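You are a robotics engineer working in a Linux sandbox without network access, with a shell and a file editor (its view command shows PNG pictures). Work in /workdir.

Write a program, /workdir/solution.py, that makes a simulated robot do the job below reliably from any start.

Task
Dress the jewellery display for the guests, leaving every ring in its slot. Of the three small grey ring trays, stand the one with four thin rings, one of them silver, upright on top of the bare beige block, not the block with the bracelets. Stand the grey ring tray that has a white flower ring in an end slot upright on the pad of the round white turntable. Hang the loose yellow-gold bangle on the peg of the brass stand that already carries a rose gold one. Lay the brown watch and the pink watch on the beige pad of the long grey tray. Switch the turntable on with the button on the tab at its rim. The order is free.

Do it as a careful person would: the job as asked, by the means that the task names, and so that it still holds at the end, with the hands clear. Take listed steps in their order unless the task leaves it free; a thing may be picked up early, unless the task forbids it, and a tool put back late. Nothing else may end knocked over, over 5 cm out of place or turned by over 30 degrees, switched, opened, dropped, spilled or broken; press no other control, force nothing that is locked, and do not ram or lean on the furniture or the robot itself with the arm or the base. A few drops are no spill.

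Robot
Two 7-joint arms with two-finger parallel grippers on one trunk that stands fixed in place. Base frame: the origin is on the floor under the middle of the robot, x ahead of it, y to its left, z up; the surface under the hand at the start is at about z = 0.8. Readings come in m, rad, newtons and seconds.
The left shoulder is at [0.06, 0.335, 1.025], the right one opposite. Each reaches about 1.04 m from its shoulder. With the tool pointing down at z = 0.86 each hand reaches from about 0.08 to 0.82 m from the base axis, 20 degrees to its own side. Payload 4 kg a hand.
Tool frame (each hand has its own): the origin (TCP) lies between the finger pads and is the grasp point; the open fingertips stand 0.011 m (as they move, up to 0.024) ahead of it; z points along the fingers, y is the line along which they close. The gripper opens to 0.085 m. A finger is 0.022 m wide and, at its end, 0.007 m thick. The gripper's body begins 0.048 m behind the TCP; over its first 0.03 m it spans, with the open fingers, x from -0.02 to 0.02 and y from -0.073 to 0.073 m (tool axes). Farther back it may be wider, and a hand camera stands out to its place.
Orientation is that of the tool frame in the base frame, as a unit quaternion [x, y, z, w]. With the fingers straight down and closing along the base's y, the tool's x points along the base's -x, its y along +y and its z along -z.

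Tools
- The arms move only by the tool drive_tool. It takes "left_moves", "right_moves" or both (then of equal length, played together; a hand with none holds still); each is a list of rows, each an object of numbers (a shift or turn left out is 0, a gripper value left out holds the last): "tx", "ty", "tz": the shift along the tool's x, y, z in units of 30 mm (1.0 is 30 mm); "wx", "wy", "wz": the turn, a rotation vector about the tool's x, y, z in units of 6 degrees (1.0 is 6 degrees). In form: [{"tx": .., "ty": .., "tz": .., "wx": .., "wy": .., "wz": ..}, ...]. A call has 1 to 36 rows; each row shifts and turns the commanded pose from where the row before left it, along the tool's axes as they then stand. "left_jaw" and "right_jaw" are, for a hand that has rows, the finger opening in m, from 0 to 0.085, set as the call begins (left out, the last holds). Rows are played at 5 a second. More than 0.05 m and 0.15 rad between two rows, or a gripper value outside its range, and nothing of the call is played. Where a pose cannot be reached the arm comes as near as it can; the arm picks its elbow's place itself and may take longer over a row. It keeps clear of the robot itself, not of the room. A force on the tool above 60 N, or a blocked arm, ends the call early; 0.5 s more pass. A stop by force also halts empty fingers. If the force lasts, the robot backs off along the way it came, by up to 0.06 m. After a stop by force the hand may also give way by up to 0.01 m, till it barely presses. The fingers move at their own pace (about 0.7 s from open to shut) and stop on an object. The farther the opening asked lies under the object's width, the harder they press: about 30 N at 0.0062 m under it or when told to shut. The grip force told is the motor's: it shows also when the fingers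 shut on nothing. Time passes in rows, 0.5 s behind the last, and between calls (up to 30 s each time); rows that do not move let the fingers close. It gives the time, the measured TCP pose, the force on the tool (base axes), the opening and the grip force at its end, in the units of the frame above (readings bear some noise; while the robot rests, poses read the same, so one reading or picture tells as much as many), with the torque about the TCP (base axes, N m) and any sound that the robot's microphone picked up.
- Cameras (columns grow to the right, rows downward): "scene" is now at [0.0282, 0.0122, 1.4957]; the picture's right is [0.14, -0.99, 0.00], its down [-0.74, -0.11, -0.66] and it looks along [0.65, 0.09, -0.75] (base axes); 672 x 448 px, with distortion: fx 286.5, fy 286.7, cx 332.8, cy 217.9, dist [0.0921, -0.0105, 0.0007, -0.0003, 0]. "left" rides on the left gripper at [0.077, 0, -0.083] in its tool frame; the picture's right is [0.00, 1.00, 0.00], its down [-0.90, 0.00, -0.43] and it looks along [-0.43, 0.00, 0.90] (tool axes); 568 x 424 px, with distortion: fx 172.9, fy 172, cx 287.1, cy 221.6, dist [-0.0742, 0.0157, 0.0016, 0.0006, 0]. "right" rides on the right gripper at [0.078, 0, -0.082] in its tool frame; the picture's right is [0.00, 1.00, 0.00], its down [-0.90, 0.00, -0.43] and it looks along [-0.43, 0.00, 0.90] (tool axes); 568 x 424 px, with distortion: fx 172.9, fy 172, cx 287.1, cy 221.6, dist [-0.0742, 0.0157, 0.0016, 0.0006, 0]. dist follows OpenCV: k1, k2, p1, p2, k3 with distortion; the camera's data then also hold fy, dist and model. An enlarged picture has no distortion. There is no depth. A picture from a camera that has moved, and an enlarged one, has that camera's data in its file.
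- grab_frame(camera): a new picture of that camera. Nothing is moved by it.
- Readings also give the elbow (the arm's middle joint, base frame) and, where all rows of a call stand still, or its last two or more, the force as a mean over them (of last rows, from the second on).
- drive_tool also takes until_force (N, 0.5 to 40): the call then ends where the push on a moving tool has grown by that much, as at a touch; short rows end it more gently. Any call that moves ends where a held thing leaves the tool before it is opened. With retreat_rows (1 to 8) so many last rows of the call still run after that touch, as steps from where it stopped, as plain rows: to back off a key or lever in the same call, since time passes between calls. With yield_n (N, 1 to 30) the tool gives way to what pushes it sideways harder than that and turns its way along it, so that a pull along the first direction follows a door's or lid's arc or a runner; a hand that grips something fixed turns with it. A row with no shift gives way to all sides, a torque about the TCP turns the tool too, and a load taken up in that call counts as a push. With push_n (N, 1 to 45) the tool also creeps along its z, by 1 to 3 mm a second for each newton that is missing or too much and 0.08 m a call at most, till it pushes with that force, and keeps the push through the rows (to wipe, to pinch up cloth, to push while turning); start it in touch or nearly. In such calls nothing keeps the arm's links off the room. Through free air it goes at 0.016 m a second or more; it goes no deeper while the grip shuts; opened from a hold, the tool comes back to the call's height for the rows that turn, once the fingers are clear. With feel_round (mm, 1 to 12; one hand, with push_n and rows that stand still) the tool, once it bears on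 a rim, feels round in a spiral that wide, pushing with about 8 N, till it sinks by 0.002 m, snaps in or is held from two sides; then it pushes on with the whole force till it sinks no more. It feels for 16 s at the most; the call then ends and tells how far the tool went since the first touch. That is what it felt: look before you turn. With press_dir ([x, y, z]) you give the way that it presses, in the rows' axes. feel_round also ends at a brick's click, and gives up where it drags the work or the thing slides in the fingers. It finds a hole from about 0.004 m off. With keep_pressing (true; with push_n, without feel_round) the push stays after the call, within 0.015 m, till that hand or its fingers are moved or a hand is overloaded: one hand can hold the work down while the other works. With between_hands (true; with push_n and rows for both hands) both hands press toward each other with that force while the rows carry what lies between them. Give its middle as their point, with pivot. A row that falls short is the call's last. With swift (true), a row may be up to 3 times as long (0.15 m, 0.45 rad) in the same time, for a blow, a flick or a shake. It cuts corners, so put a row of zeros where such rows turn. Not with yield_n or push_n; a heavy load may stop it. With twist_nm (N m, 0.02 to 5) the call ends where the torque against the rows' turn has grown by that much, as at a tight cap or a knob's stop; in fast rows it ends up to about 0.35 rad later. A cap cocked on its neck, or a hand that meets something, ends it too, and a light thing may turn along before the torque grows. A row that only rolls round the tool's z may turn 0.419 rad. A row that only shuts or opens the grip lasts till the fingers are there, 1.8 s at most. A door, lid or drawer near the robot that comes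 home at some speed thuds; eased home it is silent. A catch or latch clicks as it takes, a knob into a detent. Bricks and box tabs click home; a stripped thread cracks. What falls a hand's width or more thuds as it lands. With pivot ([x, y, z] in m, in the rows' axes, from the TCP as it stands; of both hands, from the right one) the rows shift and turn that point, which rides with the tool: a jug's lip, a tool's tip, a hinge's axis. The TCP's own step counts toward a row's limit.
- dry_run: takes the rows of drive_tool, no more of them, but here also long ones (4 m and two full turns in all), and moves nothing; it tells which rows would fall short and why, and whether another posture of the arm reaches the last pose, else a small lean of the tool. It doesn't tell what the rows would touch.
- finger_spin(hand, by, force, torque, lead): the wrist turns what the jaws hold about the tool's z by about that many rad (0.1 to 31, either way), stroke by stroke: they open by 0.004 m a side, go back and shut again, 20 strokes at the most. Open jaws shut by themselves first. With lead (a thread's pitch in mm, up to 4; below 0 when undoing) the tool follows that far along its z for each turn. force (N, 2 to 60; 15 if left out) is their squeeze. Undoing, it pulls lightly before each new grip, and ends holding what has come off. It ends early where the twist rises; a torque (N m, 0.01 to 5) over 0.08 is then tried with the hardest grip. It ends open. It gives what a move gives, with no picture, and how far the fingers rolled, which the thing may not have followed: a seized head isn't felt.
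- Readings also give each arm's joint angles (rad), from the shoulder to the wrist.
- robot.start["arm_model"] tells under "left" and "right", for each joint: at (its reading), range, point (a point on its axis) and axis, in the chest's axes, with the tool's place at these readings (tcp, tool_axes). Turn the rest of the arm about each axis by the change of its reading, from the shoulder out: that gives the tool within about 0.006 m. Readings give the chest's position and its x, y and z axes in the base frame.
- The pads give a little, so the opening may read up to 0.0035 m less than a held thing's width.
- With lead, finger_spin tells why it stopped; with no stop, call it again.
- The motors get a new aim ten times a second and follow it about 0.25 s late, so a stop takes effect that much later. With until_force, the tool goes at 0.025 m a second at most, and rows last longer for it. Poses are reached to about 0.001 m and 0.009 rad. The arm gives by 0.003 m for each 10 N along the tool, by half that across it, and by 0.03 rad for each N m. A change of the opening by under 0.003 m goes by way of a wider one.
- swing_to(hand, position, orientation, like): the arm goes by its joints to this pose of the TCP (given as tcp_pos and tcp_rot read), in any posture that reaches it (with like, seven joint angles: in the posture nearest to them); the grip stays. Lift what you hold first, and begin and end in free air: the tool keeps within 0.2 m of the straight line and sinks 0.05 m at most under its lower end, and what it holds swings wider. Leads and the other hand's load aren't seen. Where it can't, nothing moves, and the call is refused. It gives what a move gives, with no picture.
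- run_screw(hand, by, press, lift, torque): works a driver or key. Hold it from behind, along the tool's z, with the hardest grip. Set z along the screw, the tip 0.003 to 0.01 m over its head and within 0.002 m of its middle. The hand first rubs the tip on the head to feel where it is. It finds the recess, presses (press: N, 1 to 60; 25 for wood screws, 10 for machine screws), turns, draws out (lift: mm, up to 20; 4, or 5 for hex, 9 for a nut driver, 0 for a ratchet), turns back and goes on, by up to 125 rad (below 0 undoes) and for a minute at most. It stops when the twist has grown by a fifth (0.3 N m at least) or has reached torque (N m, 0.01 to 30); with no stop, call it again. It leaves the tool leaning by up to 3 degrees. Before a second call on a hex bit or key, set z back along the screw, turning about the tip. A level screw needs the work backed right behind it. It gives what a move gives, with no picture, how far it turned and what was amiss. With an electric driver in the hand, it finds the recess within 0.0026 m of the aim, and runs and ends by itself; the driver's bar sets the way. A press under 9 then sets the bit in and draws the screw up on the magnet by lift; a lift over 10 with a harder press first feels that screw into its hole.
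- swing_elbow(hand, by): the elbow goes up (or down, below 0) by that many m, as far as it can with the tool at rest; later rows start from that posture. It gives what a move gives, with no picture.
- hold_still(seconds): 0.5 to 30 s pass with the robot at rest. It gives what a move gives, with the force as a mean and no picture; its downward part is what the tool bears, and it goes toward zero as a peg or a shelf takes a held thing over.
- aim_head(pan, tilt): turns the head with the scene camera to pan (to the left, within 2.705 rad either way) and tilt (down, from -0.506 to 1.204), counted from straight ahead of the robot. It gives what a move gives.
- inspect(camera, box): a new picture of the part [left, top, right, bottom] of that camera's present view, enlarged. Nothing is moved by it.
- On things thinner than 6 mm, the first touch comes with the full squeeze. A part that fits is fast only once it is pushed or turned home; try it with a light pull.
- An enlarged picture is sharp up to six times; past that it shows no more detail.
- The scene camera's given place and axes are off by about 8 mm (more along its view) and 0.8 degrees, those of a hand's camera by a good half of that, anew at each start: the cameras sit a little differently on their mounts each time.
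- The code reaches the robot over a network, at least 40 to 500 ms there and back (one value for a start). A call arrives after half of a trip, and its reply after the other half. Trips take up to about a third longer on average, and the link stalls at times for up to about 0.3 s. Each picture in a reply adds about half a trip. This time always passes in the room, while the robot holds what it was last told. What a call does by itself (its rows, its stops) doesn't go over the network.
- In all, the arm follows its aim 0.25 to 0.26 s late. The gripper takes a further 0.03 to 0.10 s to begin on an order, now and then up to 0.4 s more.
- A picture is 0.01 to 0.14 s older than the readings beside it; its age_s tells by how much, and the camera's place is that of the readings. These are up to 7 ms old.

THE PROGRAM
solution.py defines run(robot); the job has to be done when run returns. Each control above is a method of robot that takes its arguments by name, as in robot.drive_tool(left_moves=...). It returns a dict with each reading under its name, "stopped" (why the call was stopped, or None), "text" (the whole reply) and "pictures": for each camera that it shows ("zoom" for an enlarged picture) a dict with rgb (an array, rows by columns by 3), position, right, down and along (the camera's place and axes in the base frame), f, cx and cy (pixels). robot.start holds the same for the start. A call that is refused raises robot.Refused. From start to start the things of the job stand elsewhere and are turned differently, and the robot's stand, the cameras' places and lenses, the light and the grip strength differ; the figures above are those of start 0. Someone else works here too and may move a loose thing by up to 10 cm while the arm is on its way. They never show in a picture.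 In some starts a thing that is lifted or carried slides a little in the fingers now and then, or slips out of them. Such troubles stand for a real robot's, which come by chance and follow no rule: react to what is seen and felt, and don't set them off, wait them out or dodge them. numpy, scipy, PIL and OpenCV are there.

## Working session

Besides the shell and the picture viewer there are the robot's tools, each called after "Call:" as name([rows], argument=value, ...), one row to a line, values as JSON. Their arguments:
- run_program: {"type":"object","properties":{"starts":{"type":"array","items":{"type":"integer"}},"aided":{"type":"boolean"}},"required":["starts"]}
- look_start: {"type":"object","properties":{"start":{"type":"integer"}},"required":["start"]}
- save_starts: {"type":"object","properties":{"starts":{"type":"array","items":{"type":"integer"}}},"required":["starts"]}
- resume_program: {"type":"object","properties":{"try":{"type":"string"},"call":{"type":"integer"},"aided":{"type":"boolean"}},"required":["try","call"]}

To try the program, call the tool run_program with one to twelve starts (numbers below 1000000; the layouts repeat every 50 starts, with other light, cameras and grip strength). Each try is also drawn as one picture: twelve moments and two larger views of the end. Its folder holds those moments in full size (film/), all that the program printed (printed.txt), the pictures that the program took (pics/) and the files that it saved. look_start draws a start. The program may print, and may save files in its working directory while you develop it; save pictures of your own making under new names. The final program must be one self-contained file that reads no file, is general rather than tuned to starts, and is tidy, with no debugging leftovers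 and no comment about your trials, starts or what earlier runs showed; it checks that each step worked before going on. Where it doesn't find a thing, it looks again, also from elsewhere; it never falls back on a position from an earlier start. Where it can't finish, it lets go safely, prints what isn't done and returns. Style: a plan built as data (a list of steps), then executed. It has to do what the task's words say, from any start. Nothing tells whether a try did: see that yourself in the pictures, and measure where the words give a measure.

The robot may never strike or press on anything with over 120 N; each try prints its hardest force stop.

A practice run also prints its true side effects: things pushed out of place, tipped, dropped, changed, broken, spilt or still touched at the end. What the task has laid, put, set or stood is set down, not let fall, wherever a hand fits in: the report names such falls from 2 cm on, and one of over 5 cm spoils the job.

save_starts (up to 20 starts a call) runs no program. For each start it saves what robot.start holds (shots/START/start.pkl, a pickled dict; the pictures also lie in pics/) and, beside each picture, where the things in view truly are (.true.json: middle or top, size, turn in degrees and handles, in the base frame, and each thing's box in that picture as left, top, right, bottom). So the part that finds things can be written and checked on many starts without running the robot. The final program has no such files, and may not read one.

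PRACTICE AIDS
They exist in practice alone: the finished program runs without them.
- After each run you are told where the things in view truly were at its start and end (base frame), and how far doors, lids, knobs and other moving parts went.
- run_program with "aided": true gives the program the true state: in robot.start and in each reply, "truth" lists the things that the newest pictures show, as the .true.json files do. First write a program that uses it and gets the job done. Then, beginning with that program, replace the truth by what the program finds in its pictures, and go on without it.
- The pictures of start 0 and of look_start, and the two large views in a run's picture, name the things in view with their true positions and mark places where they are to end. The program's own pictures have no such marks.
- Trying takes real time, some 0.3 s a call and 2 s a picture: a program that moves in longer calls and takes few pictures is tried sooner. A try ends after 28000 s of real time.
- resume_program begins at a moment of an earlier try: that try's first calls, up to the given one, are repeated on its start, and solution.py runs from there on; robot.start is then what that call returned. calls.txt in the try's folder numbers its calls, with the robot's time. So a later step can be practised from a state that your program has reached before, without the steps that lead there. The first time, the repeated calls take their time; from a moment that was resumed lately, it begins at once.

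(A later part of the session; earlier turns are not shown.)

View /workdir/view/end034_0.png

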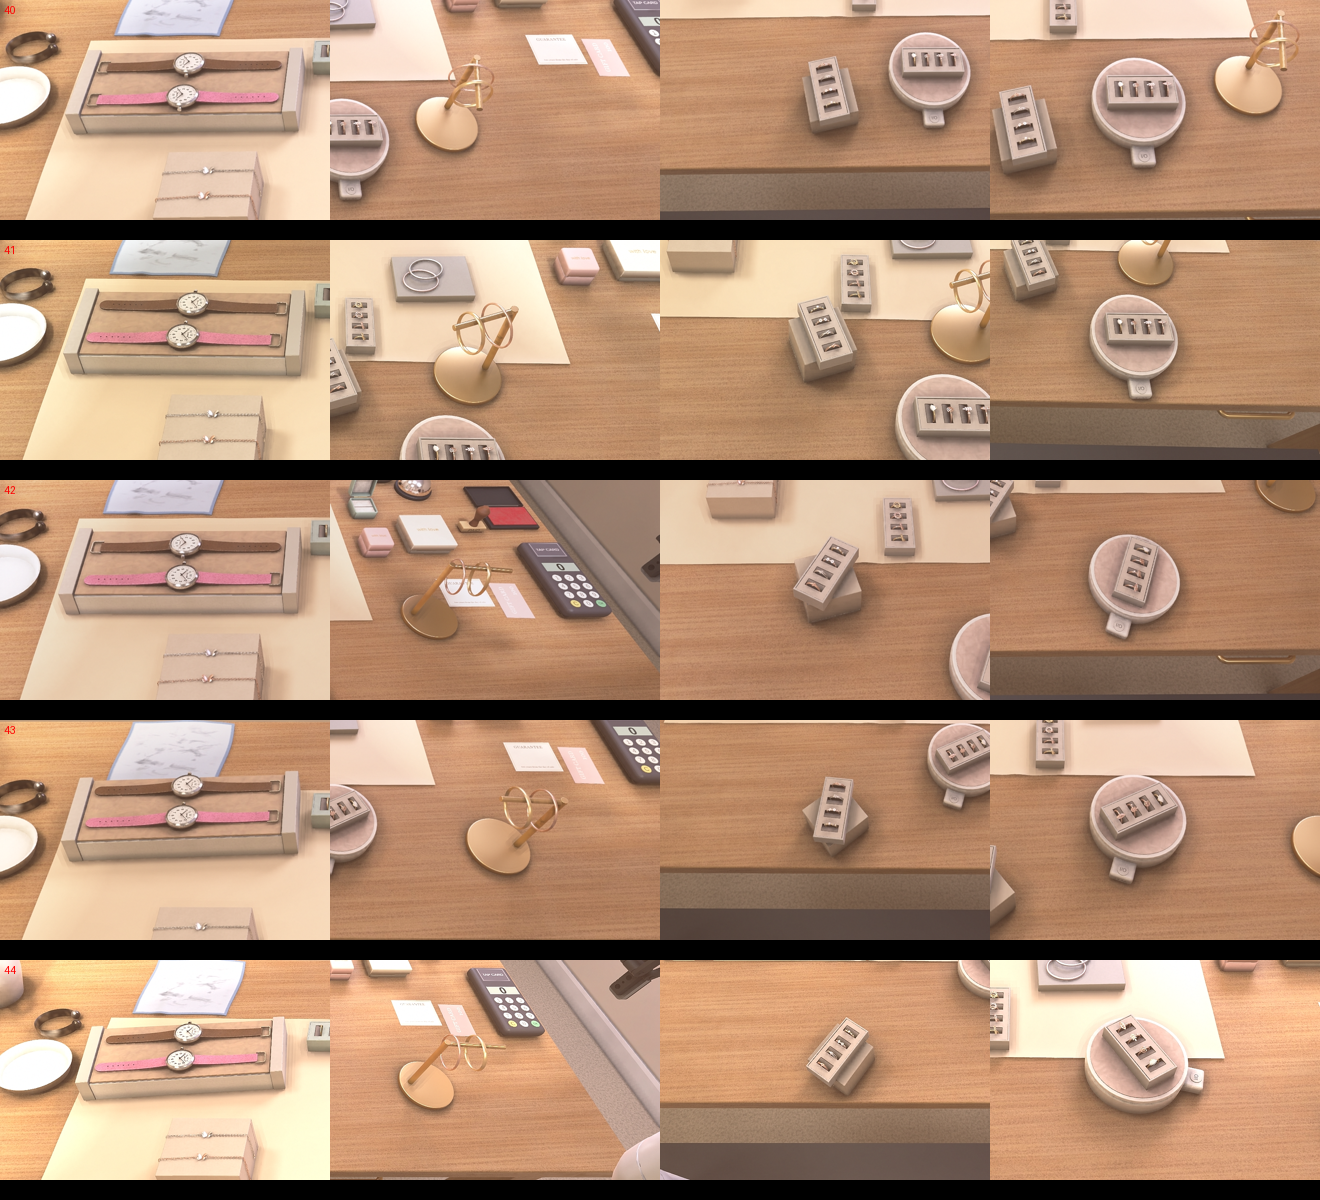

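View /workdir/view/end034_1.png

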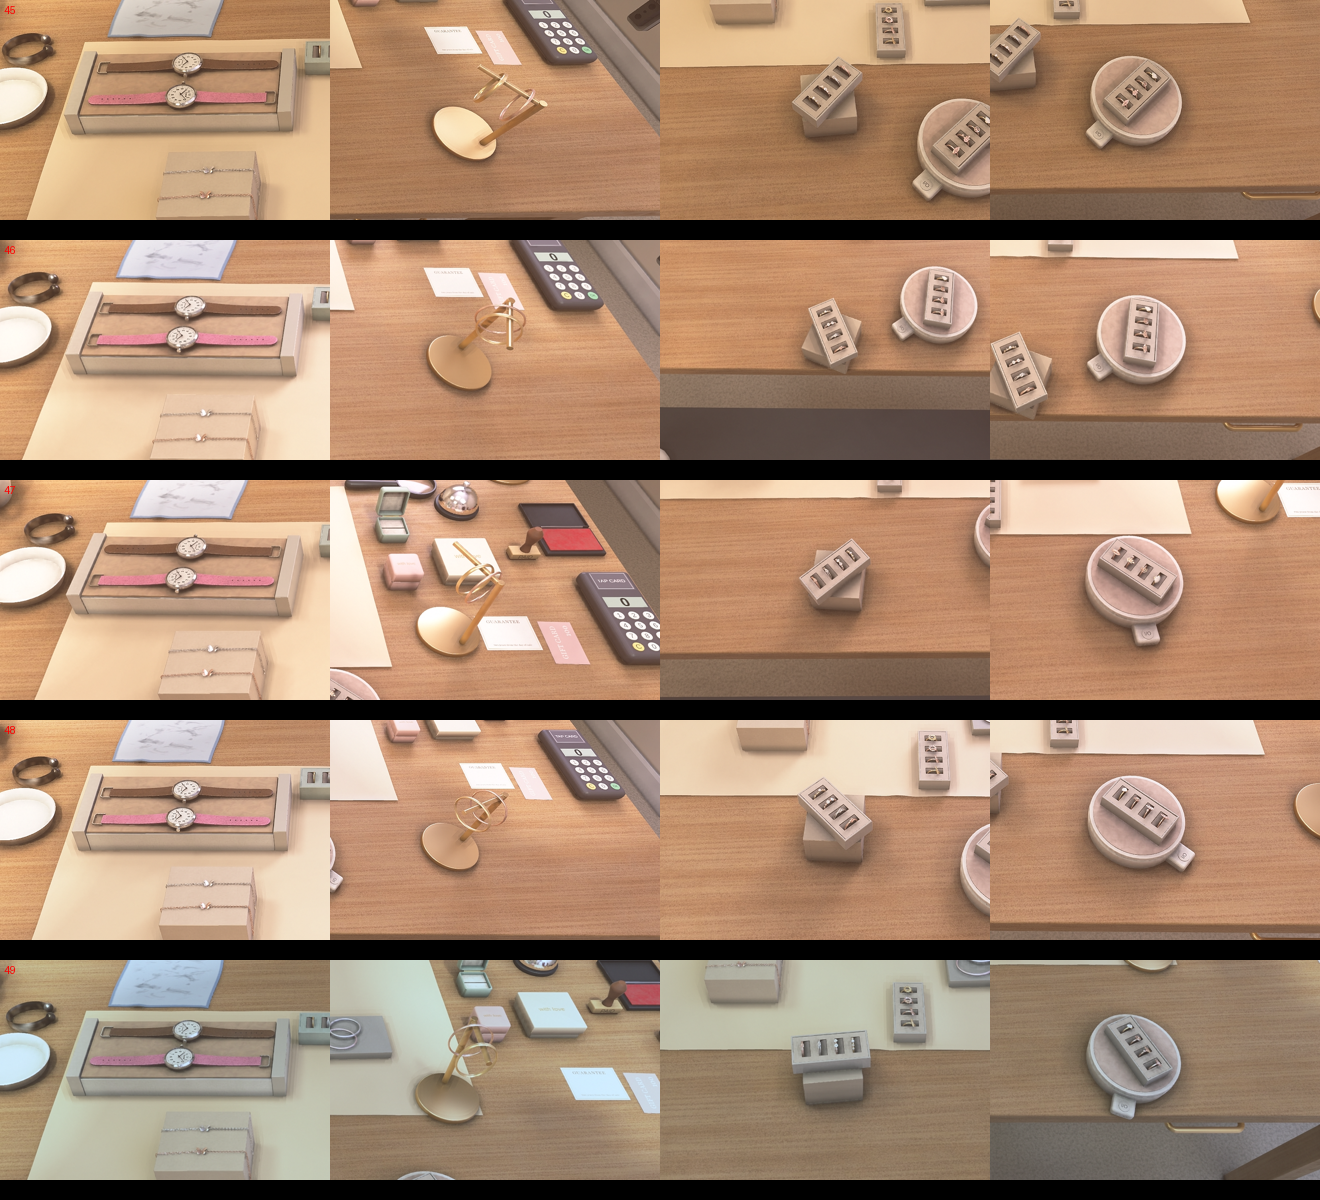

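```bash
cd /workdir && for s in 30 31 32 33 34 35 36 37 38 39; do echo "-- $s: $(cat runs/033_start$s/printed.txt | tr '\n' ' ')"; cmp -s runs/033_start$s/solution.py solution.py || echo differs; done; for s in 40 41 42 43 44 45 46 47 48 49; do echo "-- $s: $(cat runs/034_start$s/printed.txt | tr '\n' ' ')"; cmp -s runs/034_start$s/solution.py solution.py || echo differs; done; echo; grep -nE "open\(|truth|pickle|imwrite|imread|np\.load|np\.save|DEBUG|log\(" solution.py | head -20; python3 -m py_compile solution.py && echo compiles; tail -70 solution.py
```

```text
-- 30: 
-- 31: 
-- 32: 
-- 33: 
-- 34: 
-- 35: 
-- 36: 
-- 37: 
-- 38: 
-- 39: 
-- 40: 
-- 41: 
-- 42: 
-- 43: 
-- 44: 
-- 45: 
-- 46: 
-- 47: Trouble with 'lay the pink watch': the pink watch has slipped out of the fingers. 
-- 48: 
-- 49: 

798:        return cv2.GaussianBlur(np.log(self.rgb + np.float32(16)) @ mix.T, (0, 0), 0.8)
1144:        What is washed out may in truth be brighter, and is given the benefit of that doubt.
compiles
    def tell_apart(self, step):
        for name in GREY_TRAYS:
            self.look_for(name)
        self.clear_hands()
        looks = {}
        for name in GREY_TRAYS:
            view = self.cameras.zoom("scene", carried(self.places[name], skin_of(name)))
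            looks[name] = [self.eyes.rings(name, view, [])]
        for name in GREY_TRAYS:
            arm, tools = self.overlooks(name, 0.08)
            with contextlib.suppress(Trouble):
                self.go_look(arm, tools)
                if self.stays(arm, name):
                    view = self.cameras.zoom(arm.hand, carried(self.places[name], 1.3 * skin_of(name)))
                    looks[name].append(self.eyes.rings(name, view, hand_screens(arm.tool, arm.gap)))
        self.eyes.name_trays(looks)

    def transfer(self, step):
        self.look_for(step.target)
        self.look_for(step.thing)
        if is_placed(step, self.places) and (step.action == "hang" or step.thing not in self.dropped):
            return
        self.put_down(step, self.pick_up(step))
        self.look_for(step.thing)
        if not is_placed(step, self.places):
            raise Trouble(f"the {step.thing} is not seen on the {step.target}")

    def is_spinning(self, arm):
        before = self.cameras.take(arm.hand)
        self.readings.update(self.robot.hold_still(seconds=2.0))
        return self.eyes.spin(before, self.cameras.take(arm.hand)) > 4.5

    def switch_on(self, step):
        self.look_for(step.thing)
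        arm, touch = self.planner.choose_touch(step.thing, self.arms)
        self.look_closely(arm, step.thing, backed_off(self.places[step.thing] @ touch.tool))
        if self.is_spinning(arm):
            return
        vantage, tool = arm.tool, self.places[step.thing] @ touch.tool
        with self.fingertips_at(arm, tool) as free:
            if free:
                arm.feel_to(shifted(z=-0.009) @ tool, 0.0007, 5.0 + self.planner.attempt)
        self.go_look(arm, [vantage])
        if not self.is_spinning(arm):
            raise Trouble(f"the {step.thing} does not turn")

    def complete(self, step):
        """Tries a step until it has worked, each time with both hands clear. False if it never did."""
        action = {"survey": self.survey, "tell apart": self.tell_apart, "switch on": self.switch_on,
                  "clear": self.clear_hands, **dict.fromkeys(WAYS, self.transfer)}[step.action]
        for attempt in range(ATTEMPTS):
            self.planner.attempt = attempt
            try:
                self.clear_hands()
                action(step)
                return True
            except (Trouble, self.robot.Refused) as trouble:
                print(f"Trouble with '{step.action} the {step.thing}': {trouble}.")
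        return False


def run(robot):
    job = Job(robot)
    done = dict.fromkeys(PLAN, False)
    for step in PLAN:
        if step.action == "clear" or step in PREPARATIONS or all(map(done.get, PREPARATIONS)):
            done[step] = job.complete(step)
    for step, finished in done.items():
        if not finished:
            print(f"Not done: {step.action} the {step.thing}.")
```

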